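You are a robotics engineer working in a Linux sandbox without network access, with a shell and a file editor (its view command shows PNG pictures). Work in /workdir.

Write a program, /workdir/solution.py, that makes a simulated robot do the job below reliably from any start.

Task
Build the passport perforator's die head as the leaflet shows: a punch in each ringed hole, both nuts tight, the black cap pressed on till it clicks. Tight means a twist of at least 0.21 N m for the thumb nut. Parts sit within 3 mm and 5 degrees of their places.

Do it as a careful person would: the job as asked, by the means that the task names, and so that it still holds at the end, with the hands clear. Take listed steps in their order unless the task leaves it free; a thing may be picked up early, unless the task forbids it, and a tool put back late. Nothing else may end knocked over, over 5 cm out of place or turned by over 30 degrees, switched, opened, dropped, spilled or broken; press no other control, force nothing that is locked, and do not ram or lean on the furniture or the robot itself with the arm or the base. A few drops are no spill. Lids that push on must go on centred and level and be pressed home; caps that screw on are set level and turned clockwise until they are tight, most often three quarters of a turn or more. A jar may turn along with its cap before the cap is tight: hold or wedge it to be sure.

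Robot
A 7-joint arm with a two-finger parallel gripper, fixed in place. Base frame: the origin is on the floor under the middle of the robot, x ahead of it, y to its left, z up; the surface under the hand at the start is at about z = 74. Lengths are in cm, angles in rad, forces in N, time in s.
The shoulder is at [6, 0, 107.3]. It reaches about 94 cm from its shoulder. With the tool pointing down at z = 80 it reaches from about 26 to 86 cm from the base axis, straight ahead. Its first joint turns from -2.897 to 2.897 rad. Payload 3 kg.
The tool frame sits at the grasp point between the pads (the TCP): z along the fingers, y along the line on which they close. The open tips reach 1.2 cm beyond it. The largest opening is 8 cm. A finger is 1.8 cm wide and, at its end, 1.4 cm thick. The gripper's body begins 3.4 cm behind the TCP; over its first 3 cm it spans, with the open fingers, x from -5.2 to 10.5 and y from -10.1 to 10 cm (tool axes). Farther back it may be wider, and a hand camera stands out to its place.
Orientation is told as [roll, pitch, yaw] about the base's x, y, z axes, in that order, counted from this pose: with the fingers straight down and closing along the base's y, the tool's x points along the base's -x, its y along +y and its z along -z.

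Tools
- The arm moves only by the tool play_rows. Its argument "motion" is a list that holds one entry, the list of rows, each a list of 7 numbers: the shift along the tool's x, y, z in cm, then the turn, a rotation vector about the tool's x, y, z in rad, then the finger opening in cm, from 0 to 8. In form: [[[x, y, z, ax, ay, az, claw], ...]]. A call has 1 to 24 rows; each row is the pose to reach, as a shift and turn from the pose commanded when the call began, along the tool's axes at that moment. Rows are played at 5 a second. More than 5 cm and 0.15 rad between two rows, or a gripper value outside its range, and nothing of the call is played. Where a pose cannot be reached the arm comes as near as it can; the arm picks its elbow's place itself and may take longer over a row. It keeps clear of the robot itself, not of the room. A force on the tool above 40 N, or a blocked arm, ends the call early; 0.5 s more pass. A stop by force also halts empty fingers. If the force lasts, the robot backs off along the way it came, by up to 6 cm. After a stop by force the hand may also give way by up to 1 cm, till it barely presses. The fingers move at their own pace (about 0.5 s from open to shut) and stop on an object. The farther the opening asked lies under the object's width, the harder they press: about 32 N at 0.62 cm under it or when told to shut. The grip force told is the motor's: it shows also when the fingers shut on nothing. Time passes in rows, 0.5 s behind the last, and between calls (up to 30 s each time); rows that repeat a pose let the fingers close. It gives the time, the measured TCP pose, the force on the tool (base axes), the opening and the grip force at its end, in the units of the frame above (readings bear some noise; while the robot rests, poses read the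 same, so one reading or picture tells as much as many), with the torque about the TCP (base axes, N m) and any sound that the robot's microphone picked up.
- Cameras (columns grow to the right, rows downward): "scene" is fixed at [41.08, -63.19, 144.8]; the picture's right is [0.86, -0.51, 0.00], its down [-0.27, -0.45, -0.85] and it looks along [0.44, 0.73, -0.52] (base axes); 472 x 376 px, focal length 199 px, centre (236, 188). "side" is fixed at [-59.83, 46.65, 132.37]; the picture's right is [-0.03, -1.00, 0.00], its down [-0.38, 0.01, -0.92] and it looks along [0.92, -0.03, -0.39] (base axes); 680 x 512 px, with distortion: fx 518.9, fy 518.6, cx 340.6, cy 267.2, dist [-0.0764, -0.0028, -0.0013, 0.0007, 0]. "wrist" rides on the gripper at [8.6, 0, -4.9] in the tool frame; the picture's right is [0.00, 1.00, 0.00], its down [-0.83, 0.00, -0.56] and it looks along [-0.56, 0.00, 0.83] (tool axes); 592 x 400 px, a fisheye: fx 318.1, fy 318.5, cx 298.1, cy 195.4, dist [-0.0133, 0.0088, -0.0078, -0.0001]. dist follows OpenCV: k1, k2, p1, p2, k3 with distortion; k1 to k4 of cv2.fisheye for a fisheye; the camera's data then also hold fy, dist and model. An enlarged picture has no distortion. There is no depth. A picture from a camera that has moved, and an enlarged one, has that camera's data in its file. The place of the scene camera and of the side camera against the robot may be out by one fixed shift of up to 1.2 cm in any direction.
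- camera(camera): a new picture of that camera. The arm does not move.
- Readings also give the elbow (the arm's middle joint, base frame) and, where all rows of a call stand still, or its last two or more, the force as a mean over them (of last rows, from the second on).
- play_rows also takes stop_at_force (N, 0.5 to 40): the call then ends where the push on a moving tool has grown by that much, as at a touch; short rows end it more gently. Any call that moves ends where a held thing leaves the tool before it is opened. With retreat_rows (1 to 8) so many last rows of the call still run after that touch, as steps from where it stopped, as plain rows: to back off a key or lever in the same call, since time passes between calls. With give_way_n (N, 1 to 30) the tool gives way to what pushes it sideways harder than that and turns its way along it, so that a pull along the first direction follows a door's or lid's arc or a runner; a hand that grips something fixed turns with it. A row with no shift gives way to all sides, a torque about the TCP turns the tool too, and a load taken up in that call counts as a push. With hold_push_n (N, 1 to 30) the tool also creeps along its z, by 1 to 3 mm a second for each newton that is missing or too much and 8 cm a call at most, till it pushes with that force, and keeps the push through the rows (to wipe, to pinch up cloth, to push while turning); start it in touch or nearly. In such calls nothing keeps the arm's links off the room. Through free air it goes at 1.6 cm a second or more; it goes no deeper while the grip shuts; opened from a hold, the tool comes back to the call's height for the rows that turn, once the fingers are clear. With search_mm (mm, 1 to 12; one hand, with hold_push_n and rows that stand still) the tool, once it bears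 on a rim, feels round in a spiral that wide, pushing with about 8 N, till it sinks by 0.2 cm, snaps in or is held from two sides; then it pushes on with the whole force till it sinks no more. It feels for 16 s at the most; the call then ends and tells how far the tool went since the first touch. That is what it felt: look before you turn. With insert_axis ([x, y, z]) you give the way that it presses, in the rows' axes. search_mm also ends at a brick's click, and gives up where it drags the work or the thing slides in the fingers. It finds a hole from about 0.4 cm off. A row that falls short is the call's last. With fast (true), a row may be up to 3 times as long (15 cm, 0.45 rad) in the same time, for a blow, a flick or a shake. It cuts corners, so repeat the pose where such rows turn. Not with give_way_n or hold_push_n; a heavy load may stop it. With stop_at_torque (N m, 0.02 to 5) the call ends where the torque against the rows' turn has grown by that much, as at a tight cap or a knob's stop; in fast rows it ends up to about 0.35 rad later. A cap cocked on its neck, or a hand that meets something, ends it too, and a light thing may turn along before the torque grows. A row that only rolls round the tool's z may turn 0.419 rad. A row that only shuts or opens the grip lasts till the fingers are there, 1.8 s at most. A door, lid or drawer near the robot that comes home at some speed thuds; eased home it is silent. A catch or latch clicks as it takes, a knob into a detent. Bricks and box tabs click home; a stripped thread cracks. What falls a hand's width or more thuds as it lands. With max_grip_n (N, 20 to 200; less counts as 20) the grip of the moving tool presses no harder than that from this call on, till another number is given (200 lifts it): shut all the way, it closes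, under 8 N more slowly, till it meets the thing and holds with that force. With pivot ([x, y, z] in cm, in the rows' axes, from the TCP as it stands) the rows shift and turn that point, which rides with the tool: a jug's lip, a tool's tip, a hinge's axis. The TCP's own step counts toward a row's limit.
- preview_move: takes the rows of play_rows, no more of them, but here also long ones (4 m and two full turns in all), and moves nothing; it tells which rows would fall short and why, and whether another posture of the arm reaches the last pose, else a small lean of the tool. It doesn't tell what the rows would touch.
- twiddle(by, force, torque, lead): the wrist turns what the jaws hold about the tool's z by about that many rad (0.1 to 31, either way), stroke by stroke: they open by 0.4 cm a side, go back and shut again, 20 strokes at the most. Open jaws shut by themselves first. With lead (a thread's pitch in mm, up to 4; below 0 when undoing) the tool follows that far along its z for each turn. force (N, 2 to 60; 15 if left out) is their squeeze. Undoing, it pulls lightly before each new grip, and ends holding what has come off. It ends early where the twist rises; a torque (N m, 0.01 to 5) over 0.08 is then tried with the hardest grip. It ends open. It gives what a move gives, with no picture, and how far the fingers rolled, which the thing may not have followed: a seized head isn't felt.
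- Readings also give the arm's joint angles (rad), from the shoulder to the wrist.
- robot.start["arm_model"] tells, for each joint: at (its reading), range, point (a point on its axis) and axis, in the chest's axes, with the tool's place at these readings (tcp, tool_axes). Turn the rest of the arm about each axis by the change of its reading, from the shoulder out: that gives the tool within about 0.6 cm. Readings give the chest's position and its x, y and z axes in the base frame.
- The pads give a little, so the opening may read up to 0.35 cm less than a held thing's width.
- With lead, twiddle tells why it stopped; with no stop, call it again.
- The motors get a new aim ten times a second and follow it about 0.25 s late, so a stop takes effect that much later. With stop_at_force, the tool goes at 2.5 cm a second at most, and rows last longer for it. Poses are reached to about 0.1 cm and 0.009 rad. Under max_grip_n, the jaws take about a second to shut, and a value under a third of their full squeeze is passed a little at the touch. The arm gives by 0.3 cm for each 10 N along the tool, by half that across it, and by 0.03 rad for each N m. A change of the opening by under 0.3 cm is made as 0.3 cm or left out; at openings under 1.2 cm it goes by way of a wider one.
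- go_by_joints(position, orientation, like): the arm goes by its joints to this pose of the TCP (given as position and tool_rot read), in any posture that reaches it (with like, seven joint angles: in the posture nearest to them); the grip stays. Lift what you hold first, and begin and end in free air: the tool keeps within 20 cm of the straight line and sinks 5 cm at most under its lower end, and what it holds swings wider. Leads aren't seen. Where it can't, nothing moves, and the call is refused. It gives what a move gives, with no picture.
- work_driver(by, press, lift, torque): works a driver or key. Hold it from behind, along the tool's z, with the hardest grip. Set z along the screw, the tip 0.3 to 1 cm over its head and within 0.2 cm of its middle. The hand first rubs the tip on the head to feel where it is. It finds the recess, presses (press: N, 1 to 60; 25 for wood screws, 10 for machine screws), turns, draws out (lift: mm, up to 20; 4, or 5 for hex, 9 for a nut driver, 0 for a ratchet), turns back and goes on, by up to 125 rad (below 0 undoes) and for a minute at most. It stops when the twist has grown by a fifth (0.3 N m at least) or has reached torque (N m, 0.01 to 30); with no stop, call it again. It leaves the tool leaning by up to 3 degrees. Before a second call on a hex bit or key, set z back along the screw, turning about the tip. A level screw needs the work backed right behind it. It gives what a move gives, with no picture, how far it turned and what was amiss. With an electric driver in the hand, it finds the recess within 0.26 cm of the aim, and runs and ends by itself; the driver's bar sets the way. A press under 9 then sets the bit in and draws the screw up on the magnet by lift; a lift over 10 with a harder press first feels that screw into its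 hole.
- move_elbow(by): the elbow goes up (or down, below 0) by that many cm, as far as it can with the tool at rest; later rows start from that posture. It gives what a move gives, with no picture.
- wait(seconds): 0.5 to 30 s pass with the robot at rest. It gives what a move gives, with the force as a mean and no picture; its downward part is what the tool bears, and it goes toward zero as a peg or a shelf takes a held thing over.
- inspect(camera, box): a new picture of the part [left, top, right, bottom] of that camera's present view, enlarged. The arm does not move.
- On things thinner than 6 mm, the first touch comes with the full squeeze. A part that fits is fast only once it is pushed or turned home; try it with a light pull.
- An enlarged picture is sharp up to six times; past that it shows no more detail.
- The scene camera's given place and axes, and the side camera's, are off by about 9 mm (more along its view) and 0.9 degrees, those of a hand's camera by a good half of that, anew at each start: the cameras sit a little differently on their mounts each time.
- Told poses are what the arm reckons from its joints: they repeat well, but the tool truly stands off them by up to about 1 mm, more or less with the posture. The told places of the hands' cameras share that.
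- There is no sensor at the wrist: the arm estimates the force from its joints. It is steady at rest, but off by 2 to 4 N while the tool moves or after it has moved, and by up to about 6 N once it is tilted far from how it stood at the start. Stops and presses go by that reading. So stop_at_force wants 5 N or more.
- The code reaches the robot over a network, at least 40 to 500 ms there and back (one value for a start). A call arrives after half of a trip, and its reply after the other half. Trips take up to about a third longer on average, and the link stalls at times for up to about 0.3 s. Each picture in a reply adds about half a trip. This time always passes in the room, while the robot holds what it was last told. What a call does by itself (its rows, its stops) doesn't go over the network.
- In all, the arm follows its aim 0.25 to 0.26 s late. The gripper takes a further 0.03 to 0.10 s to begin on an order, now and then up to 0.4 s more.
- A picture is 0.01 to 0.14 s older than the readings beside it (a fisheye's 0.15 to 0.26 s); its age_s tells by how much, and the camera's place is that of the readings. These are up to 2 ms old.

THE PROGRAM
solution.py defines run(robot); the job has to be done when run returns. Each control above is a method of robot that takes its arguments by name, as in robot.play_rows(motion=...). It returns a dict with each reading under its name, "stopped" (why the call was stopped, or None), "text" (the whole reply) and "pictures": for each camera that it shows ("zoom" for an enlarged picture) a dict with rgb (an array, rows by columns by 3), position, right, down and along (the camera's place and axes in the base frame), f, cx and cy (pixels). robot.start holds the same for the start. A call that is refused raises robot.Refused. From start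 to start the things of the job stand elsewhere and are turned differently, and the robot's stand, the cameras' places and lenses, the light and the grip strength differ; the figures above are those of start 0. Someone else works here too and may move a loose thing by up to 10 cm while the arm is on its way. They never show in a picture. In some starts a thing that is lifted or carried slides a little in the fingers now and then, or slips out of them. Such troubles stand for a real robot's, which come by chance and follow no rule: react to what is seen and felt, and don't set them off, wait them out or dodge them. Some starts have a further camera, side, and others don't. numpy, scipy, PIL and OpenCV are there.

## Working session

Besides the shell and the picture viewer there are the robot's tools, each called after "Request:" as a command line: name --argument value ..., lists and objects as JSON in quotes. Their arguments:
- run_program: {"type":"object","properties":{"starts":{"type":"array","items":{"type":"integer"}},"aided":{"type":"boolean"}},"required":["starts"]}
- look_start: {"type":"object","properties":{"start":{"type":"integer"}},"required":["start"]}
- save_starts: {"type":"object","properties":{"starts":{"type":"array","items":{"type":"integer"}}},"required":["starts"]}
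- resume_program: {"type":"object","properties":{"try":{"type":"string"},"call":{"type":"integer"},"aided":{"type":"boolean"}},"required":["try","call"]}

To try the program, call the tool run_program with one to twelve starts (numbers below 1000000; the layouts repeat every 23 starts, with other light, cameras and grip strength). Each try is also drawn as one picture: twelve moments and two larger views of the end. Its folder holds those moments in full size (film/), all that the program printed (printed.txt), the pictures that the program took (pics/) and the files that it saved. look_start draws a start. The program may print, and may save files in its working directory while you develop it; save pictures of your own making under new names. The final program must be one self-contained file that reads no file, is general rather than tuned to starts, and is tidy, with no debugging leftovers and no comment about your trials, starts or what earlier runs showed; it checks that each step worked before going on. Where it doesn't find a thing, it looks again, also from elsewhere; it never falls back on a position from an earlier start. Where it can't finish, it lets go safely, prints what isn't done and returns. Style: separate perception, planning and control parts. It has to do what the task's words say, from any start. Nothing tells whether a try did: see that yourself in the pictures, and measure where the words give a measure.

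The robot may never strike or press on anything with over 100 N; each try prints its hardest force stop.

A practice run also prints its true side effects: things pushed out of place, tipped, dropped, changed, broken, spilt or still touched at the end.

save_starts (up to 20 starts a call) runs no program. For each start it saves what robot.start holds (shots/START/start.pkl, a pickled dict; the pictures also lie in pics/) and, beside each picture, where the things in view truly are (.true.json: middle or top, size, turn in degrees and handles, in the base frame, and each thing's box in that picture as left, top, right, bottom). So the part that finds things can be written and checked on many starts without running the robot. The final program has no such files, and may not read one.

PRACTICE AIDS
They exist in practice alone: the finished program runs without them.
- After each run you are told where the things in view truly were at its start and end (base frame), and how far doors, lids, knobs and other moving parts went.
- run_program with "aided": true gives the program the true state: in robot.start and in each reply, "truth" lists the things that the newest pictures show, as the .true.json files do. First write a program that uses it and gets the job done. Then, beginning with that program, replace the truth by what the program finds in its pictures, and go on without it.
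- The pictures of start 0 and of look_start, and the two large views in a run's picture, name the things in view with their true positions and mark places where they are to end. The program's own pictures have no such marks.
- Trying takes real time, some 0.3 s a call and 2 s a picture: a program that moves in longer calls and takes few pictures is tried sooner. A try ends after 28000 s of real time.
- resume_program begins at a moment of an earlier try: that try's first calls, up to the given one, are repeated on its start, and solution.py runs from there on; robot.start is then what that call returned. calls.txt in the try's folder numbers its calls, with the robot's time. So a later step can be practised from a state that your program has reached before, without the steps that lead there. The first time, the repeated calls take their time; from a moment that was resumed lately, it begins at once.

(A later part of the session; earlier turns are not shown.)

```bash
cd /workdir; cat src/45_scene.py src/50_kinematics.py
```

```text
def find_leaflet(spots, views):
    """The leaflet, from the spots of its print, which lie in one leaning plane; or None."""
    spots = spots[(spots[:, 2] > TABLE + 2) & (spots[:, 2] < TABLE + 27) & (np.hypot(*spots[:, :2].T) < 135)]
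    setback = (spots[:, 2] - TABLE) * np.tan(LEAFLET_LEAN)
    on_face, facing = np.zeros(len(spots), bool), 0.0
    for yaw in np.arange(0, 2 * np.pi, 0.01):
        depths = spots @ turn(yaw * UP)[:, 1] - setback
        close = abs(depths[:, None] - depths[::3]) < 0.5
        if close.size and close.sum(0).max() > on_face.sum():
            on_face, facing = close[:, close.sum(0).argmax()], yaw
    if on_face.sum() < 15:
        return None
    axes = turn(facing * UP)
    along, depths, _ = (spots[on_face] @ axes).T
    origin = axes @ (np.mean(np.percentile(along, (2, 98))), np.median(depths - setback[on_face]), TABLE)
    rough = Pose(origin, axes @ turn((-LEAFLET_LEAN, 0, 0)))
    return Thing(LEAFLET, Matcher(LEAFLET, views, axes=axes).fit(rough, (2.0, 0.3, 0, 0, 0, 0.015))[0])


RESTING_TILTS = {SPRING: [np.pi / 2], PUNCH: [np.pi / 2 - 0.12, np.pi], NUT: [np.pi / 2, np.pi], CAP: [np.pi / 2, np.pi]}
PROPPED = np.array([0.25, 0.25, 0.25, 0.16, 0.16, 0.1])
TUMBLED = np.array([0.9, 0.9, 0.9, 0.1, 0.1, 0.1])
LEAST_RATING = 0.27


def resting(shape, tilt, yaw):
    """The pose of a shape tipped over by the tilt, with its middle over the origin and its lowest point level with it."""
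    axes = turn(yaw * UP) @ turn((tilt, 0, 0))
    x, y, _ = axes[:, 2] * shape.height / 2
    return Pose((-x, -y, -(shape.cloud @ axes[2]).min()), axes)


def upright_postures(shape):
    """The ways a shape may stand about, each with the edges that then show from above."""
    heights = (0, 0.8, 1.4) if shape in PLATES else (0,)
    yaws = [0] if shape.round else np.arange(0, np.pi, np.pi / 45)
    return [(Pose.level(0, 0, z, yaw), shape.top) for yaw in yaws for z in heights]


def fallen_postures(shape):
    """The ways a shape may lie or stick in its floor, in groups of like ones, each with the edges that then show from above."""
    groups = [[resting(shape, tilt, yaw) for yaw in yaws] for tilt in RESTING_TILTS.get(shape, [])
              for yaws in (np.arange(24).reshape(8, 3) * np.pi / 12 if tilt < 2 else [[0]])]
    groups += [[Pose(-SHANK * UP)]] * (shape is PUNCH)
    return [[(pose, [shape.outline(pose.inverse()(100 * UP))]) for pose in group] for group in groups]


def tumbled(shape, views, low, high):
    """Rough poses of a plate that may lie anyhow: rolled round the line along which its colour shows from all sides."""
    spots = np.random.default_rng(0).uniform((*low, TABLE), (*high, TABLE + POST_TOP + 1), (1000, 500, 3))
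    maps = [np.dstack([shape.paint(view.rgb * view.mount.balance), np.ones(view.rgb.shape[:2])]).astype(np.float32)
            * view.uncovered()[..., None] for view in views]
    found, seen = sum(sample(image, view.pixels(spots)) for image, view in zip(maps, views)).transpose(2, 0, 1)
    suit = found / (seen + 1)
    body = spots[suit > max(0.3, 0.7 * suit.max())]
    if len(body) < 10:
        return []
    body = body[np.linalg.norm(body - np.median(body, axis=0), axis=1) < 12]
    along = np.linalg.eigh(np.cov(body.T))[1][:, -1]
    middle = body.mean(0) + along * np.percentile((body - body.mean(0)) @ along, (3, 97)).mean()
    across = unit(np.cross(UP, along))
    frame = Pose(middle, np.c_[along, across, np.cross(along, across)])
    return [frame @ Pose(R=turn((roll, 0, 0))) @ Pose((0, -np.sign(roll) * aside, -0.3))
            for roll in np.linspace(-1.65, 1.65, 12) for aside in (0, 2.5)]


def usual_doubt(shape, pose):
    """How a thing of this shape may be off a rough pose in which it rests."""
    if shape in PLATES:
        return np.array([0.4, 0.4, 0.5, 0.12, 0.12, 0.05])
    if not shape.round:
        return np.array([0.3, 0.3, 0, 0, 0, 0.03])
    flat = min(abs(pose.tilt - tilt) for tilt in [0, *RESTING_TILTS[shape]]) < 1e-3
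    return np.array([0.15, 0.15, 0, 0, 0, 0.1 * (abs(pose.R[2, 2]) < 0.98)]) if flat else PROPPED / 2


def fallen_fit(matcher, rough):
    """The pose near a rough one that the views bear out best, and its support; the part may lie propped up."""
    pose, support = matcher.fit(rough, usual_doubt(matcher.shape, rough))
    if support > 0.12:
        propped, gain = matcher.fit(pose, PROPPED if matcher.shape.round else 1.8 * usual_doubt(matcher.shape, rough))
        pose, support = (propped, gain - 0.06) if gain > support + 0.06 else (pose, support)
    return pose, support


def sunk(thing):
    """Whether a thing would have to reach into the table, with more than the shank of an upright punch."""
    allowed = SHANK + 0.3 if thing.shape is PUNCH and thing.pose.tilt < 0.05 else 0.3 if thing.shape.round else 0.6
    return thing.cloud()[:, 2].min() < TABLE - allowed


def overlap(thing, other):
    """Whether two things would have to share their space."""
    points = other.pose.inverse()(thing.pose(thing.shape.core))
    inside = np.any([solid.distance(points) == 0 for solid in other.shape.solids], axis=0)
    return inside.mean() > 0.25 or np.linalg.norm(thing.middle - other.middle) < 0.9


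class TableTop:
    """Where the table top is: what has its colour, and what that encloses."""

    def __init__(self, overview):
        like = (np.ptp(np.log((overview.colour + 8) / np.add(TABLE_COLOUR, 8)), axis=-1) < 0.16) & (overview.colour[..., 0] > 150)
        like = cv2.morphologyEx(like.astype(np.uint8), cv2.MORPH_OPEN, np.ones((21, 21), np.uint8))
        _, areas, sizes, _ = cv2.connectedComponentsWithStats(like)
        sizes = sizes[1:, cv2.CC_STAT_AREA]
        rows, columns = np.nonzero(np.isin(areas, 1 + np.flatnonzero(sizes > 0.08 * sizes.max())))
        hull = ConvexHull(overview.origin + np.c_[columns, rows] * overview.CELL)
        spread = np.vstack([hull.points[hull.vertices], hull.points[::47]])
        self.cloud = np.c_[spread, np.full(len(spread), TABLE)]
        self.outline, self.low, self.high = hull.equations, hull.min_bound - 4, hull.max_bound + 4

    def inset(self, points):
        """How far the outermost of the points is inside the table's edge."""
        return -(points[..., :2] @ self.outline[:, :2].T + self.outline[:, 2]).max()


class Scene:
    """The things on the table as last seen; the stack is the shoe and the parts seated on it."""

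    SEARCH_ORDER = (SHOE, BLOCK, HOLDER, BACKING_PLATE, DIE_PLATE, SPRING, CAP, REST, NUT, PUNCH)

    def __init__(self):
        self.things, self.seated, self.held, self.table = [], [], [], None

    def all(self, shape):
        return [thing for thing in self.things if thing.shape is shape]

    def loose(self, shape):
        return [thing for thing in self.all(shape) if thing not in self.seated]

    def others(self, *things):
        return [thing for thing in self.things if thing not in things]

    def lacking(self, shape):
        return shape.count - sum(thing.shape is shape for thing in self.things + self.held)

    def missing(self):
        return [shape for shape in self.SEARCH_ORDER if self.lacking(shape)]

    def parts_missing(self):
        return [shape for shape in self.missing() if shape not in (BLOCK, REST)]

    def forget(self, thing):
        self.things, self.seated = self.others(thing), [part for part in self.seated if part is not thing]

    def take(self, thing):
        self.forget(thing)
        self.held = [thing]

    def put(self, thing):
        self.things, self.held = self.things + [thing], []

    def survey(self, views, low, high):
        """Calibrates the camera on views of the whole table and finds the things in them."""
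        mount, self.things = views[0].mount, []
        spots = calibrate(mount, views)
        mount.balance = mount.balance * TABLE_COLOUR / Overview(views[::3], low, high).table_colour()
        self.table = TableTop(Overview(views, low, high))
        low, high = self.table.low, self.table.high
        self.find(views, Overview(views, low, high), (SHOE, BLOCK, SPRING, CAP))
        if self.things:
            adjust(mount, views, self.things, np.array([0.3, 0.3, 0.3, 0.005, 0.005, 0.005]))
        self.things += filter(None, [find_leaflet(spots, views)])
        self.find(views, Overview(views, low, high, self.all(LEAFLET)), self.missing())
        self.find_anyhow(views, low, high)

    def accept(self, shape, rated):
        """Adds things of a shape that is missing, in the best of the rated poses that are possible."""
        for pose, rating in sorted(rated, key=lambda pair: -pair[1]):
            thing = Thing(shape, pose)
            if rating > LEAST_RATING and self.lacking(shape) and not sunk(thing) and not any(overlap(thing, t) for t in self.things):
                self.things = self.things + [thing]

    def find(self, views, overview, shapes):
        """Adds the missing things of these shapes that stand upright on the table."""
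        for shape in shapes:
            self.accept(shape, self.standing(shape, views, overview))

    def find_anyhow(self, views, low, high):
        """Adds the missing things, however they stand or lie."""
        overview = self.missing() and Overview(views, low, high, self.all(LEAFLET))
        for shape in self.missing() if self.all(SHOE) else ():
            fallen = self.fallen(shape, views, low, high) if shape in self.parts_missing() else []
            self.accept(shape, self.standing(shape, views, overview) + fallen)

    def standing(self, shape, views, overview):
        """Rated poses of a shape upright on the table."""
        matcher = Matcher(shape, views, self.things)
        roughs = overview.candidates(shape, upright_postures(shape), self.lacking(shape) + 4, self.things, self.table)
        fits = [matcher.fit(rough, usual_doubt(shape, rough)) for rough in roughs]
        return [(pose, support * ramp(matcher.paint(pose), -0.25, 0.6)) for pose, support in fits]

    def fallen(self, shape, views, low, high):
        """Rated poses of a part however it lies, from what the known things leave unaccounted for."""
        rests = [view.without(self.things, self.table) for view in views]
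        matcher, novel = Matcher(shape, views, self.things), Matcher(shape, rests, self.things)
        roughs = [pose for overview in [Overview(rests, low, high), *(self.perches(rests) if shape.round else ())]
                  for postures in [upright_postures(shape), *fallen_postures(shape)]
                  for pose in overview.candidates(shape, postures, self.lacking(shape) + 2, self.things, self.table)]
        roughs = sorted(((novel.paint(pose), pose) for pose in roughs + self.niches(shape)), key=lambda pair: -pair[0])
        fits = [fallen_fit(matcher, pose) for paint, pose in roughs[:6 + 6 * self.lacking(shape)] if paint > 0.1]
        if shape in PLATES and all(support < 0.55 for _, support in fits):
            fits += [matcher.fit(rough, TUMBLED) for rough in tumbled(shape, rests, low, high)]
        return [(pose, support * 1.5 * ramp(novel.paint(pose), 0.15, 0.6)) for pose, support in fits]

    def perches(self, views):
        """Overviews of the faces in sight on which a part may have landed."""
        tops = [thing for thing in self.things if not thing.shape.round and thing.shape is not LEAFLET and self.in_sight(thing, views, 0.2)]
        floors = [(thing, thing.pose(UP * thing.shape.solids[0].high[2])[2]) for thing in tops]
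        floors += [(thing, floor + 1.0) for thing, floor in floors if thing.shape is HOLDER and thing in self.seated]
        return [Overview(views, thing.cloud().min(0)[:2] - 4, thing.cloud().max(0)[:2] + 4, floor=floor) for thing, floor in floors]

    def niches(self, shape):
        """The poses of a part that has fallen onto a post or into a hole of the stack."""
        return [seat.pose(base) for seat in NICHES for base in self.stack() if seat.shape is shape and base.shape is seat.base]

    def revise(self, views, centre, radius):
        """Checks the things round a place against new views, and looks there for those that are missing."""
        middle = np.clip(centre[:2], self.table.low, self.table.high)
        low, high = np.maximum(middle - radius - 14, self.table.low), np.minimum(middle + radius + 14, self.table.high)
        if np.linalg.norm((self.stack()[0].pose.p - centre)[:2]) < radius + 5 and not self.track_stack(views):
            self.find_stack(views, low, high)
        self.check_punches(views)
        for thing in self.near(centre, radius):
            if self.in_sight(thing, views) and not self.track(thing, views, usual_doubt(thing.shape, thing.pose) / 2):
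                self.forget(thing)
        self.find_anyhow(views, low, high)

    def find_stack(self, views, low, high):
        """Looks for a stack that was moved, by its uppermost plate."""
        top = [thing for thing in self.stack() if not thing.shape.round][-1]
        others = self.others(*self.stack())
        overview = Overview(views, low, high, self.all(LEAFLET), top.pose.p[2])
        below = top.pose.inverse() @ self.stack()[0].pose
        roughs = [Pose((*pose.p[:2], top.pose.p[2]), pose.R) @ Pose.level(0, 0, 0, yaw) @ below for yaw in (0, np.pi)
                  for pose in overview.candidates(top.shape, upright_postures(top.shape), 4, others, self.table)]
        matcher = Matcher(Group(self.stack()), views, others)
        for pose, rating in sorted((matcher.fit(rough, usual_doubt(SHOE, rough)) for rough in roughs), key=lambda fit: fit[1]):
            if rating > LEAST_RATING:
                self.move_stack(self.stack()[0], pose)

    def near(self, centre, radius):
        """The things round a place that stand by themselves."""
        return [thing for thing in self.others(*self.stack()) if thing.shape is not LEAFLET
                and np.linalg.norm((thing.middle - centre)[:2]) < radius + thing.shape.radius / 2]

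    def in_sight(self, thing, views, share=0.55):
        return any(s.share > share for s in Matcher(thing.shape, views, self.others(thing)).sightings(thing.pose))

    def still_there(self, thing, views):
        """Whether the views show a thing near its place, which is left as it is."""
        return Matcher(thing.shape, views, self.others(thing)).fit(thing.pose, usual_doubt(thing.shape, thing.pose) / 2)[1] > 0.15

    def locate(self, thing, views, doubt):
        """Where the views show a thing; None if they don't show it near its place."""
        pose, rating = Matcher(thing.shape, views, self.others(thing)).fit(thing.pose, doubt)
        return pose if rating > LEAST_RATING else None

    def track(self, thing, views, doubt):
        """Sets a thing to where the views show it; False if they don't."""
        pose = self.locate(thing, views, doubt)
        thing.pose = pose or thing.pose
        return pose is not None

    def stack(self):
        return self.all(SHOE) + self.seated

    def seated_punches(self):
        return [part for part in self.seated if part.shape is PUNCH]

    def check_punches(self, views):
        """Forgets the seated punches whose holes show empty; False if there are any."""
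        def empty(punch):
            return Matcher(EMPTY_HOLE, views, self.others(punch)).fit(punch.pose.raised(SHANK), (0.04, 0.04, 0, 0, 0, 0))[1] > 0.33

        gone = list(filter(empty, self.seated_punches()))
        for punch in gone:
            self.forget(punch)
        return not gone

    def move_stack(self, base, pose):
        """Sets one part of the stack to a pose and takes the rest along."""
        shift = pose @ base.pose.inverse()
        for thing in self.stack():
            thing.pose = (shift @ thing.pose).squared()

    def track_stack(self, views, base=None):
        """Sets the stack to where the views show it, and then more closely by one of its parts."""
        shoe = self.stack()[0]
        level = Pose.level(*shoe.pose.p[:2], TABLE, shoe.pose.yaw)
        matcher = Matcher(Group(self.stack()), views, self.others(*self.stack()))
        pose, rating = matcher.fit(level, (0.2, 0.2, 0.07, 0.002, 0.002, 0.015))
        if rating < LEAST_RATING:
            return False
        self.move_stack(shoe, pose)
        if base:
            matcher = Matcher(base.shape, views, self.others(base))
            self.move_stack(base, matcher.refine(base.pose, (0.04, 0.04, 0.03, 0.001, 0.001, 0.003), (0.08, 0.04)))
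        return True
# =====================================================================================
# Planning
# =====================================================================================


class Kinematics:
    """What the arm can reach, and paths that keep its last joint in range."""

    ELBOW_BEND = 0.62
    JOINT_MARGIN = 0.12

    def __init__(self, start):
        model = start["arm_model"]
        chest = Pose(start["chest position"], np.array(start["chest axes"]).T)
        self.zero = np.array(model["at"])
        self.points = chest(model["point"])
        self.axes = unit(np.array(model["axis"]) @ chest.R.T)
        tool_axes = Rotation.from_matrix(np.array(model["tool_axes"]).T).as_matrix()
        self.tool = chest @ Pose(model["tcp"], tool_axes)
        self.low, self.high = np.array(model["range"]).T + [[self.JOINT_MARGIN], [-self.JOINT_MARGIN]]
        self.low[3] = self.ELBOW_BEND
        self.mid_spin = (self.low[6] + self.high[6]) / 2

    def forward(self, joints):
        """The tool's pose, and each joint's place and axis."""
        R, shift = np.eye(3), np.zeros(3)
        points, axes = [], []
        for point, axis, angle in zip(self.points, self.axes, joints - self.zero):
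            points.append(R @ point + shift)
            axes.append(R @ axis)
            R = R @ turn(axis * angle)
            shift = points[-1] - R @ point
        return Pose(shift, R) @ self.tool, np.array(points), np.array(axes)

    def solve(self, pose):
        """Joint angles that reach the pose with the elbow up, or None."""
        radius, bearing, _, spin = self.polar(pose)[:4]
        joints = np.clip([bearing, radius / 50 - 0.8, 0, 3.6 - radius / 32, 0, 1.1, spin], self.low, self.high)
        ease = np.array([1, 1, 0.1, 1, 1, 1, 1])
        for _ in range(40):
            tool, points, axes = self.forward(joints)
            error = np.r_[(pose.p - tool.p) / 30, cv2.Rodrigues(pose.R @ tool.R.T)[0].ravel()]
            if np.linalg.norm(error) < 1e-3:
                return joints if abs(joints[2]) < 0.9 else None
            jacobian = np.vstack([np.cross(axes, tool.p - points).T / 30, axes.T])
            free = ease.copy()
            for _ in range(2):
                weighted = jacobian * free
                step = weighted.T @ np.linalg.solve(weighted @ jacobian.T + 1e-3 * np.eye(6), error)
                free[((joints <= self.low) & (step < 0)) | ((joints >= self.high) & (step > 0))] = 0
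            if np.abs(step).max() < 2e-4:
                break
            joints = np.clip(joints + step * min(1, 0.4 / np.abs(step).max()), self.low, self.high)
        return None

    def bearing(self, point):
        return np.arctan2(point[1] - self.points[0, 1], point[0] - self.points[0, 0])

    def spin(self, pose):
        """About the last joint's angle."""
        return wrap(self.bearing(pose.p) - hand_yaw(pose.R), self.mid_spin)

    def polar(self, pose):
        """Radius, bearing, height, spin, pitch and roll."""
        radius = np.linalg.norm(pose.p[:2] - self.points[0, :2])
        return np.array([radius, self.bearing(pose.p), pose.p[2], self.spin(pose), *hand_angles(pose.R)[1:]])

    def from_polar(self, radius, bearing, height, spin, pitch=0.0, roll=0.0):
        x, y = self.points[0, :2] + radius * np.array([np.cos(bearing), np.sin(bearing)])
        return Pose((x, y, height), hand_axes(bearing - spin, pitch, roll))

    def sweep(self, start, end):
        """Poses from start (left out) to end, swinging round the shoulder."""
        a, b = self.polar(start), self.polar(end)
        length = np.linalg.norm((b - a)[:3] * [1, max(a[0], b[0]), 1])
        angle = abs((b - a)[1] - (b - a)[3]) + np.linalg.norm((b - a)[4:])
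        count = int(max(length / 4.0, angle / 0.135)) + 1
        return [self.from_polar(*(a + (b - a) * k / count)) for k in range(1, count + 1)]


def straight(start, end, step=2.5):
    """Poses from start (left out) to end on a line, at most a step apart."""
    count = int(max(start.distance(end) / step, start.angle(end) / 0.135)) + 1
    return [start.toward(end, k / count) for k in range(1, count + 1)]
```

```bash
cd /workdir; cat src/55_plan.py src/60_arm.py
```

```text
ROUND_GRIPS = {SPRING: [(1.9, 2.0), (0.6, 2.0)], PUNCH: [(3.3, 1.3)], NUT: [(1.05, 2.8)], CAP: [(1.05, 2.8)],
               BACKING_PLATE: [(1.15, 1.6)]}
FINGER_ROOM = 1.0
LEAST_DOWN = 0.3


@dataclass
class Grasp:
    """A hand pose at a part, and the part's width there; in a rough grasp the part may turn between the pads."""
    tool: Pose
    width: float
    rough: bool = False

    def fits(self, gap):
        """Whether fingers that have shut to this gap hold the part."""
        return (0.25 if self.rough else self.width - 0.4) < gap < self.width + 0.3


@dataclass
class Load:
    """A part in the hand; the grip is its pose in the tool's frame, and misses count how often it didn't go home."""
    thing: Thing
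    grip: Pose
    width: float
    misses: int = 0


@dataclass
class Placing:
    """A pose for the load, and how far over it the fingers have to let go."""
    goal: Pose
    drop: float


def cheapest(options, further_cost):
    """Of (cost, option) pairs, the best with the further cost added, and its whole cost."""
    best, least = None, np.inf
    for cost, option in sorted(options, key=lambda pair: pair[0]):
        if cost >= least - 0.15:
            break
        cost += further_cost(option)
        if cost < least:
            best, least = option, cost
    return best, least


def slant_cost(axes):
    """A cost for a hand that doesn't point down, the more so with the camera low."""
    if axes[2, 2] > -LEAST_DOWN or axes[2, 0] < -0.65:
        return np.inf
    return np.arccos(min(1, -axes[2, 2])) * 2.2 + 1.2 * max(0, -axes[2, 0]) + 2 * abs(axes[2, 1])


def round_grasps(thing):
    """Grasps across a round part or shank, with their costs."""
    first = np.arctan2(thing.pose.R[2, 1], thing.pose.R[2, 0])
    standing = abs(thing.pose.R[2, 2]) > 0.9
    rolls = (0, -0.15, 0.15) if standing and thing.shape in (SPRING, NUT, CAP) else (0,)
    for yaw, pitch, roll in itertools.product(first + np.arange(24) * np.pi / 12, np.arange(48) * np.pi / 24, rolls):
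        axes = hand_axes(yaw, pitch, roll)
        world = thing.pose.R @ axes
        if slant_cost(world) == np.inf or abs(world[2, 1]) > 0.45:
            continue
        asides = (0, 0.45 * np.sign(world[2, 0])) if abs(world[2, 0]) > 0.2 else (0,)
        for (height, width), depth, aside in itertools.product(ROUND_GRIPS[thing.shape], (0.4, 0.6, 0.8, 1.05), asides):
            cost = slant_cost(world) + 8 * abs(roll) + depth + 2 * abs(aside)
            yield cost, Grasp(thing.pose @ Pose(height * UP - axes @ (-aside, 0, depth), axes), width)


def rough_grasps(thing):
    """Grasps from any side, to take a small part out from between others, with their costs."""
    cloud, axis = thing.cloud(), thing.pose.R[:, 2]
    first = np.arctan2(axis[1], axis[0])
    for skew, pitch in itertools.product(np.arange(24) * np.pi / 12, np.arange(-0.6, 0.61, 0.2)):
        axes, ahead = hand_axes(first + skew, pitch), hand_axes(first + skew)[:, 0]
        lowest = cloud[:, 2].min() + 1.2 * np.cos(pitch) + 0.9 * abs(np.sin(pitch))
        for aside, lift in itertools.product(np.arange(-1.6, 1.61, 0.4), (0.08, 0.3, 0.6)):
            tool = Pose((*(thing.middle + aside * ahead - 0.7 * axes[:, 2])[:2], lowest + lift), axes)
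            x, y, z = tool.inverse()(cloud).T
            between, pinched = y[abs(x) < 1.0], y[(abs(x) < 0.75) & (z < 1.0)]
            if len(pinched) > 0.08 * len(y) and np.ptp(pinched) > 0.8 * np.ptp(between):
                cost = 9 + slant_cost(axes) - 3 * len(pinched) / len(y) + 1.5 * abs(np.sin(2 * skew)) * np.hypot(*axis[:2])
                yield cost, Grasp(tool.shifted(axes[:, 1] * (between.min() + between.max()) / 2), np.ptp(between), rough=True)


def flat_grasps(thing):
    """Grasps across a plate's width, with their costs; the hand may be more upright than the plate."""
    thickness = thing.shape.solids[0].high[2]
    slant = np.arcsin(thing.pose.R[2, 1])
    rolls = np.linspace(0, -slant, int(abs(slant) / 0.045) + 1)
    for end, pitch, roll in itertools.product((0, np.pi), np.arange(-0.75, 0.76, 0.15), rolls):
        axes = turn((roll, 0, 0)) @ hand_axes(end, pitch)
        tips = 1.2 * np.cos(pitch) + 0.9 * abs(np.sin(pitch)) - PLATE_WIDTH / 2 * abs(np.sin(roll))
        for along, bite in itertools.product(np.arange(-6.5, 6.6, 0.5), {thickness - 0.13, 0.47, 0.36, 0.27}):
            cost = 1.5 * abs(pitch) + 4 * abs(roll) + 0.12 * along ** 2 + 0.6 / bite
            yield cost, Grasp(thing.pose @ Pose((along, 0, thickness - bite + tips), axes), PLATE_WIDTH)


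def face_grasps(thing):
    """Grasps by the faces of a plate that stands on a long edge, with their costs."""
    thickness, upper = thing.shape.solids[0].high[2], np.sign(thing.pose.R[2, 1])
    for end, pitch, roll in itertools.product((0, np.pi), (-0.3, 0, 0.3), np.arange(-0.45, 0.46, 0.15)):
        axes = turn((roll - upper * np.pi / 2, 0, 0)) @ hand_axes(end, pitch)
        for along, depth in itertools.product(range(-6, 7), (-0.3, 0.2, 0.7)):
            cost = slant_cost(thing.pose.R @ axes) + 4 * abs(roll) + 0.12 * along ** 2 + 3 - depth
            yield cost, Grasp(thing.pose @ Pose((along, upper * (PLATE_WIDTH / 2 - depth), thickness / 2), axes), thickness)


def grasps(thing, rough=False):
    """All grasps of a part, with their costs; the rough ones only if asked for."""
    families = [round_grasps] * (thing.shape in ROUND_GRIPS) + ([rough_grasps] * rough if thing.shape.round else [flat_grasps, face_grasps])
    return [(cost, grasp) for family in families for cost, grasp in family(thing) if grasp.tool.R[2, 2] < -LEAST_DOWN]


def squeezed(grip, shape):
    """The grip once the pads have squared and centred the part."""
    axis = grip.R[:, 2]
    squared = unit(axis * ([0, 1, 0] if abs(axis[1]) > 0.7 else [1, 0, 1]))
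    grip = Pose(R=turn(np.cross(axis, squared))) @ grip
    return grip.shifted([0, -grip(UP * shape.height / 2)[1], 0])


def box_gaps(boxes, points):
    """The distance of each point (a column) from the nearest box."""
    squares = [(np.maximum(np.maximum(box.low[:, None] - points, points - box.high[:, None]), 0) ** 2).sum(0) for box in boxes]
    return np.sqrt(np.min(squares, axis=0))


class Planner:
    """Finds hand poses and paths that the arm reaches and that keep clear of the given things."""

    HOVER = 6.0
    BODY = [box.grown(0.25) for box in HAND_BOXES]
    SHUT_FINGER = finger_boxes(0)[1::2]
    CORNERS = np.vstack([box.corners() for box in BODY])

    def __init__(self, kinematics, things, start):
        self.kinematics, self.things, self.start = kinematics, things, start
        clouds = [thing.pose(LEAFLET.solids[0].grown(0.4).surface(1.2)) if thing.shape is LEAFLET else thing.cloud() for thing in things]
        self.points = np.ascontiguousarray(np.vstack(clouds).T)
        self.tree = cKDTree(self.points.T)

    def clearance(self, tool, gap, enough):
        """The least room between the hand and any thing, as far as it is less than enough."""
        x, y, z = local = tool.R.T @ (self.points - tool.p[:, None])
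        np.abs(y, out=y)
        by_body = (z < enough - 3.1) & (y < enough + 10.7) & (x > -5.8 - enough) & (x < enough + 11.7)
        by_fingers = (z < enough + 1.2) & (y < enough + gap / 2 + 2.8) & (abs(x) < enough + 1.1)
        return min(box_gaps(self.BODY, local[:, by_body]).min(initial=enough),
                   box_gaps(self.SHUT_FINGER, local[:, by_fingers] - [[0], [gap / 2], [0]]).min(initial=enough))

    def load_clearance(self, tool, load, enough):
        local = (tool @ load.grip).inverse()(self.points.T)
        near = local[abs(local).max(1) < load.thing.shape.radius + load.thing.shape.height + enough]
        return min(solid.distance(near).min(initial=enough) for solid in load.thing.shape.solids)

    def room(self, tool, gap, load, enough=2.2):
        """The least room round the hand and its load, if it has one."""
        return min(self.clearance(tool, gap, enough), self.load_clearance(tool, load, enough) if load else enough)

    def height(self, tool, gap, load=None):
        """How far the hand, with its load if given, is over the table."""
        x, y, z = abs(tool.R[2])
        lowest = min((self.CORNERS @ tool.R[2]).min(), -0.9 * x - (gap / 2 + 1.45) * y - 1.2 * z)
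        if load:
            lowest = min(lowest, (load.grip(load.thing.shape.cloud) @ tool.R[2]).min())
        return tool.p[2] + lowest - TABLE

    def strain(self, tool):
        """A cost for the arm's posture; infinite where it doesn't reach or the forearm comes near anything."""
        joints = self.kinematics.solve(tool)
        if joints is None:
            return np.inf
        forearm = np.linspace(*self.kinematics.forward(joints)[1][[3, 5]], 6)
        if forearm[:, 2].min() < TABLE + 9 or self.tree.query(forearm, distance_upper_bound=7.8)[0].min() < np.inf:
            return np.inf
        stretch = ramp(joints[3], 0.95, self.kinematics.ELBOW_BEND)
        return 0.8 * stretch + 0.5 * ramp(abs(joints[2]), 0.2, 0.9) + 0.5 * ramp(abs(joints[4]), 0.5, 2.0)

    def travel(self, tool):
        return 0.06 * abs(self.kinematics.spin(tool) - self.kinematics.spin(self.start))

    def descent_cost(self, tool, gap, rise):
        """A cost for coming straight down to a pose; infinite where that can't be done."""
        height = self.height(tool, gap)
        if height < 0.04 or (room := self.clearance(tool, gap, 0.8)) < 0.06:
            return np.inf
        room = min(room, *(self.clearance(tool.raised(lift), gap, 0.8) for lift in (1.2, rise / 2, rise)))
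        if room < 0.06 or (strain := self.strain(tool)) == np.inf:
            return np.inf
        return 0.25 / room - 0.25 / 0.8 + 2 * ramp(height, 0.11, 0.04) + strain + self.strain(tool.raised(rise)) / 2

    def grasp(self, thing, use_cost, failed=(), rough=False):
        """The best grasp, or None, and its cost; use_cost rates a load for what follows, and failed hand poses count against it."""
        options = [(cost + self.travel(grasp.tool) + sum(grasp.tool.distance(pose) + 3 * grasp.tool.angle(pose) < 1.5 for pose in failed), grasp)
                   for cost, grasp in grasps(thing, rough)]
        uses = {}

        def further_cost(grasp):
            grip = grasp.tool.inverse() @ thing.pose
            gap = grasp.width + FINGER_ROOM
            kind = tuple(np.round([*grip.p, *grip.R[:, 2], 0 if thing.shape.round else grip.R[0, 0]], 2))
            if uses.get(kind) == np.inf or (cost := self.descent_cost(grasp.tool, gap, self.HOVER)) == np.inf:
                return np.inf
            if kind not in uses:
                passed = np.vstack([grip(thing.shape.cloud) - lift * grasp.tool.R[2] for lift in (0, 0.7, 1.4)])
                fits = box_gaps(finger_boxes(gap)[:2] + self.BODY[:4], passed.T).min() > 0.12
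                uses[kind] = use_cost(Load(thing, grip, grasp.width)) if fits else np.inf
            return cost + uses[kind]

        return cheapest(options, further_cost)

    def placing(self, load, goals, entry, most_drop):
        """The best way to bring the load straight down to one of the goals, or None, and its cost."""
        back = load.grip.inverse()
        costs = [(slant_cost(goal.R @ back.R) + self.travel(goal @ back), goal) for goal in goals]
        options = [(cost + 0.5 * drop, Placing(goal, drop)) for cost, goal in costs for drop in np.arange(0, most_drop + 0.01, 0.15)]
        return cheapest(options, lambda placing: self.descent_cost((placing.goal @ back).raised(placing.drop),
                                                                   load.width + FINGER_ROOM, entry - placing.drop + 2.5))

    def stowings(self, load, spots):
        """Ways to set the load down on the spots, the most upright first: each with its tilt and the pose in which it then rests."""
        shape = load.thing.shape
        extras = (0,) if shape is PUNCH else (0, 0.22) if shape.round else (0, 0.25, 1.15)
        for rest, extra in itertools.product([0, *RESTING_TILTS.get(shape, [])], extras):
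            yaws = np.arange(0, 2 * np.pi, np.pi / 4 if shape.round else np.pi) if rest + extra else [0]
            for spot, yaw in itertools.product(spots, yaws):
                placing, _ = self.placing(load, alike(spot @ resting(shape, rest + extra, yaw), shape, 24), 3.5, 0.6)
                if placing:
                    yield rest + extra, placing, spot @ resting(shape, rest, yaw)

    def slides(self, plate, table):
        """Shifts that bring a plate to where it lies flat and can be grasped, with their costs; small things may be pushed aside."""
        flat = Thing(plate.shape, Pose.level(*plate.middle[:2], TABLE, plate.pose.yaw))
        handiest = [grasp.tool for _, grasp in sorted(flat_grasps(flat), key=lambda option: option[0])[:80:2]]
        for heading in flat.pose.yaw + np.arange(16) * np.pi / 8:
            met = set()
            for length in np.arange(1.0, 14.1):
                shift = length * turn(heading * UP)[:, 0]
                met |= {thing for thing in self.things if thing.reached(plate.pose(plate.shape.core) + shift, 0.15)}
                if not all(thing.shape.round for thing in met) or table.inset(flat.cloud() + shift) < 0:
                    break
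                if not any(thing.reached(flat.cloud() + shift, -0.2) for thing in self.things if thing not in met) and any(
                        self.descent_cost(tool.shifted(shift), PLATE_WIDTH + 2 * FINGER_ROOM, self.HOVER) < np.inf for tool in handiest):
                    yield 0.2 * length + 2 * len(met), shift
                    break

    def dragging(self, plate, table):
        """The best way to drag a plate free with the shut fingers on it, or None: their pose and the shift."""
        cloud = plate.cloud()
        top = cloud[np.linalg.norm((cloud - plate.middle)[:, :2], axis=1) < 1.3][:, 2].max()
        touches = [Pose((*plate.middle[:2], top), hand_axes(plate.pose.yaw + yaw, pitch)) @ Pose(-1.3 * UP)
                   for yaw in np.arange(8) * np.pi / 4 for pitch in (0, -0.25, 0.25, -0.5, 0.5)]
        options = [(cost + slant_cost(tool.R), (tool, shift)) for cost, shift in self.slides(plate, table) for tool in touches]

        def further_cost(option):
            tool, shift = option
            sunken = shift + (TABLE + plate.shape.height - top) * UP
            return sum(self.descent_cost(tool.shifted(way), 0, self.HOVER) for way in (0, shift / 2, sunken)) / 3

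        return cheapest(options, further_cost)[0]

    def route(self, end, gap, load=None):
        """Poses from the start to the end, clear of everything; or None."""
        direct = self.arch(self.start, end, gap, load)
        if direct:
            return direct
        first, last = (self.sidestep(pose, gap, load) for pose in (self.start, end))
        middle = self.arch(first, last, gap, load)
        return middle and straight(self.start, first) + middle + straight(last, end)

    def sidestep(self, pose, gap, load):
        """A pose to which the hand can go straight from this one, and that has the most room over it."""
        needed = min(self.room(pose, gap, load), 1.0) - 0.1

        def cost(near):
            if self.strain(near) == np.inf or any(self.room(step, gap, load) < needed for step in straight(pose, near, 1.0)):
                return np.inf
            return 0.05 * pose.distance(near) - min(self.room(near.raised(lift), gap, load) for lift in range(0, 19, 3))

        return min([pose, *(pose.shifted(shift) for reach in (3, 6, 10) for shift in circle(reach, 0, count=10)[0])], key=cost)

    def arch(self, start, end, gap, load):
        """Poses from one to another that go up, over or round everything, and down; or None."""
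        kinematics = self.kinematics
        first, last = kinematics.polar(start), kinematics.polar(end)
        lowest = max(pose.p[2] + 5.0 - self.height(pose, gap, load) for pose in (start, end))
        level, widest = max(first[2], last[2], lowest), max(first[0], last[0])
        ends = [(pose, min(self.room(pose, gap, load), 1.0) - 0.1) for pose in (start, end)]

        def passable(pose):
            needed = min(2.2, *(0.8 * end_room + 0.25 * pose.distance(near) for near, end_room in ends))
            return self.room(pose, gap, load) >= needed and self.height(pose, gap, load) > 0.5

        def via(polar, rise, pull, righted):
            radius, bearing, _, spin, *slant = polar
            turned = [np.clip(spin, kinematics.low[6], kinematics.high[6])] if righted else [spin, *slant]
            return kinematics.from_polar(max(min(radius, widest - pull), 38 + righted), bearing, level + rise, *turned)

        for detour in sorted(itertools.product((0, 2, 5, 9, 15, 24), (0, 6, 13, 21, 30), (0, 7)), key=sum):
            vias = [via(first, *detour), via(last, *detour)]
            legs = [(a, b) for a, b in zip([start, *vias], [*vias, end]) if a.distance(b) + a.angle(b) > 0.01]
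            path = [pose for a, b in legs for pose in kinematics.sweep(a, b) + [b]] or [end]
            if all(map(passable, path)) and all(self.strain(pose) < np.inf for pose in vias + path[1::3]):
                return path
        return None

    def headroom(self, joints, goal, gap, load):
        """How far the hand has to go up before the arm may change from one posture to another; None if that doesn't help."""
        path = [self.kinematics.forward(between)[0] for between in np.linspace(joints, goal, 8)]
        for lift in (0, 3, 6, 10, 15):
            if all(self.room(pose.raised(lift), gap, load) > 1.8 and self.height(pose.raised(lift), gap, load) > 1.8 for pose in path):
                return lift
        return None

    def viewpoints(self, centre, distance, gap):
        """Hand poses from which the camera sees a place from several sides."""
        poses = []
        for spin, lean in ((-3.0, 0.15), (-1.5, 0.4), (0.0, 0.45), (1.4, 0.35)):
            axes = hand_axes(self.kinematics.bearing(centre) - spin, CAMERA_SLANT - lean)
            pose = Pose(centre - axes @ (CAMERA_PLACE + distance * CAMERA_AHEAD), axes)
            inward = unit((self.kinematics.points[0] - centre) * [1, 1, 0])
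            nearby = (pose.shifted(inward * pull + UP * rise) for pull, rise in ((0, 0), (-8, 0), (7, 3), (14, 6), (21, 9)))
            poses += itertools.islice((p for p in nearby if self.strain(p) < 0.8 and self.clearance(p, gap, 2.0) > 1.9), 1)
        return poses if self.kinematics.spin(self.start) < -0.8 else poses[::-1]

    def free_spots(self, shape, table, near):
        """Level poses on the table with room round them for a part and the fingers, the handiest first."""
        outline = shape.bounds.grown(2.5).surface(1.5)
        outline = outline[outline[:, 2] == outline[:, 2].min()]
        taken = cKDTree(self.points[:2].T)
        bearings = self.kinematics.bearing(near) + np.arange(-1.2, 1.21, 0.06)
        yaws = (0,) if shape.round else np.arange(4) * np.pi / 4
        spots = [Pose.level(*self.kinematics.from_polar(radius, bearing, 0, 0).p[:2], TABLE, bearing + yaw)
                 for radius in range(42, 75, 4) for bearing in bearings for yaw in yaws]
        spots.sort(key=lambda spot: np.linalg.norm(spot.p - near))
        return (spot for spot in spots if table.inset(spot(outline)) > 0 and taken.query(spot(outline)[:, :2])[0].min() > 1.2)
# =====================================================================================
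# Control
# =====================================================================================


class Mishap(Exception):
    """A step didn't work; it may be tried again after a look round the place, if one is given."""

    def __init__(self, reason, place=None):
        super().__init__(reason)
        self.place = place


class Arm:
    """Moves the hand through poses given in the base frame."""

    ROWS_PER_CALL = 24

    def __init__(self, robot):
        self.robot, self.claw, self.sounds, self.load = robot, 8.0, [], None
        self.read(robot.start)
        self.aim = self.pose

    def read(self, reply):
        self.pose = Pose(reply["position"], Rotation.from_euler("xyz", reply["tool_rot"]).as_matrix() @ FINGERS_DOWN)
        self.gap, self.joints, self.stopped = reply["finger_gap"], reply["joint angles"], reply.get("stopped")
        self.short = "out of reach" in reply.get("text", "")
        self.sounds += [line for line in reply.get("text", "").splitlines() if line.startswith("heard")]

    def lost_load(self):
        return self.load is not None and (self.gap < self.load.width / 2 or "left the tool" in (self.stopped or ""))

    def play(self, path, claw=None, **options):
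        """Goes through the poses; False if the arm was stopped or fell short."""
        self.claw = self.claw if claw is None else claw
        for first in range(0, len(path), self.ROWS_PER_CALL):
            poses = path[first:first + self.ROWS_PER_CALL]
            steps = [self.aim.inverse() @ pose for pose in poses]
            rows = [np.r_[step.p, turn_vector(step.R), self.claw].tolist() for step in steps]
            self.read(self.robot.play_rows(motion=[rows], **options))
            if self.stopped or self.short:
                self.aim = self.pose
                if self.lost_load():
                    raise Mishap(f"the {self.load.thing.shape.name} slipped out of the fingers")
                return False
            self.aim = poses[-1]
        self.aim = self.aim.toward(self.pose, 0.5)
        return True

    def swing(self, pose, joints):
        """Goes by the joints to a pose in free air, in the given posture; False if there is no way."""
        angles = Rotation.from_matrix(pose.R @ FINGERS_DOWN).as_euler("xyz")
        try:
            self.read(self.robot.go_by_joints(position=pose.p.tolist(), orientation=angles.tolist(), like=joints.tolist()))
        except self.robot.Refused:
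            return False
        self.aim = self.pose
        if self.stopped:
            raise Mishap(f"the arm was stopped ({self.stopped})")
        return True

    def move(self, pose, claw=None):
        """Goes straight to a pose in free air and comes to rest there."""
        if not self.play(straight(self.aim, pose) + [pose], claw):
            raise Mishap(f"the arm was stopped ({self.stopped or 'out of reach'})")

    def feel(self, pose, step=0.4, force=7.0):
        """Goes straight toward a pose, slowly at last, till it is there or touches something; tells how far short it is."""
        near = pose.toward(self.aim, min(1, 0.45 / (pose.distance(self.aim) + 1e-6)))
        self.play(straight(self.aim, near, step) + straight(near, pose, min(step, 0.12)), stop_at_force=force)
        return self.pose.distance(pose)

    def descend(self, pose, step=0.4):
        """Feels down to a pose; False if something is in the way. As the force reading wavers, a touch has to come twice."""
        if self.feel(pose, step) < 0.3:
            return True
        self.move(self.aim.raised(0.4))
        return self.feel(pose, step) < 0.3

    def line_up(self, pose):
        """Comes down the last bit to a pose, as exactly as the joints allow."""
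        self.move(pose.raised(0.5))
        for height in (0.25, 0.1, 0.0):
            if height < 0.25 and np.linalg.norm((self.pose.p - pose.p)[:2]) < 0.04 and self.pose.angle(pose) < 0.007:
                break
            self.move(pose.raised(height))

    def wiggle(self, reach):
        """Circles ever wider under a light push, to slip off a rim."""
        start = self.aim
        path = [start.nudged(np.array([reach * s * np.cos(16 * s), reach * s * np.sin(16 * s), -0.15, 0, 0, 0.01 * np.sin(25 * s)]))
                for s in np.linspace(0.05, 1, 20)]
        self.play(path + [start.raised(-0.15)], stop_at_force=25)

    def wipe(self, shift, push):
        """Presses on what is under the fingers and goes along by the shift."""
        self.play([self.aim] * 3 + straight(self.aim, self.aim.shifted(shift), 0.25), hold_push_n=push)
        self.aim = self.pose

    def set_fingers(self, claw):
        self.play([self.aim], claw)

    def twiddle(self, **options):
        self.read(self.robot.twiddle(**options))
        self.aim, self.claw = self.pose, self.gap


class Eye:
    """Takes views with the wrist camera."""

    def __init__(self, robot, arm):
        self.robot, self.arm = robot, arm
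        self.mount = Mount(arm.pose, robot.camera(camera="wrist")["pictures"]["wrist"])

    def situation(self):
        return self.arm.pose, self.arm.gap, self.mount, self.arm.load

    def view(self):
        return View(self.robot.camera(camera="wrist")["pictures"]["wrist"], *self.situation())

    def close_up(self, centre, radius):
        """An enlarged view of a place."""
        lens = self.mount.lens
        local = (self.arm.pose @ self.mount.pose).inverse()(centre)
        half = np.clip(radius / np.linalg.norm(local) * lens.focal[0], 50, 190)
        middle = np.clip(lens.pixels(local), half, lens.size - half)
        box = [int(side) for side in (*(middle - half), *(middle + half))]
        picture = self.robot.inspect(camera="wrist", box=box)["pictures"]["zoom"]
        return View(picture, *self.situation())
```

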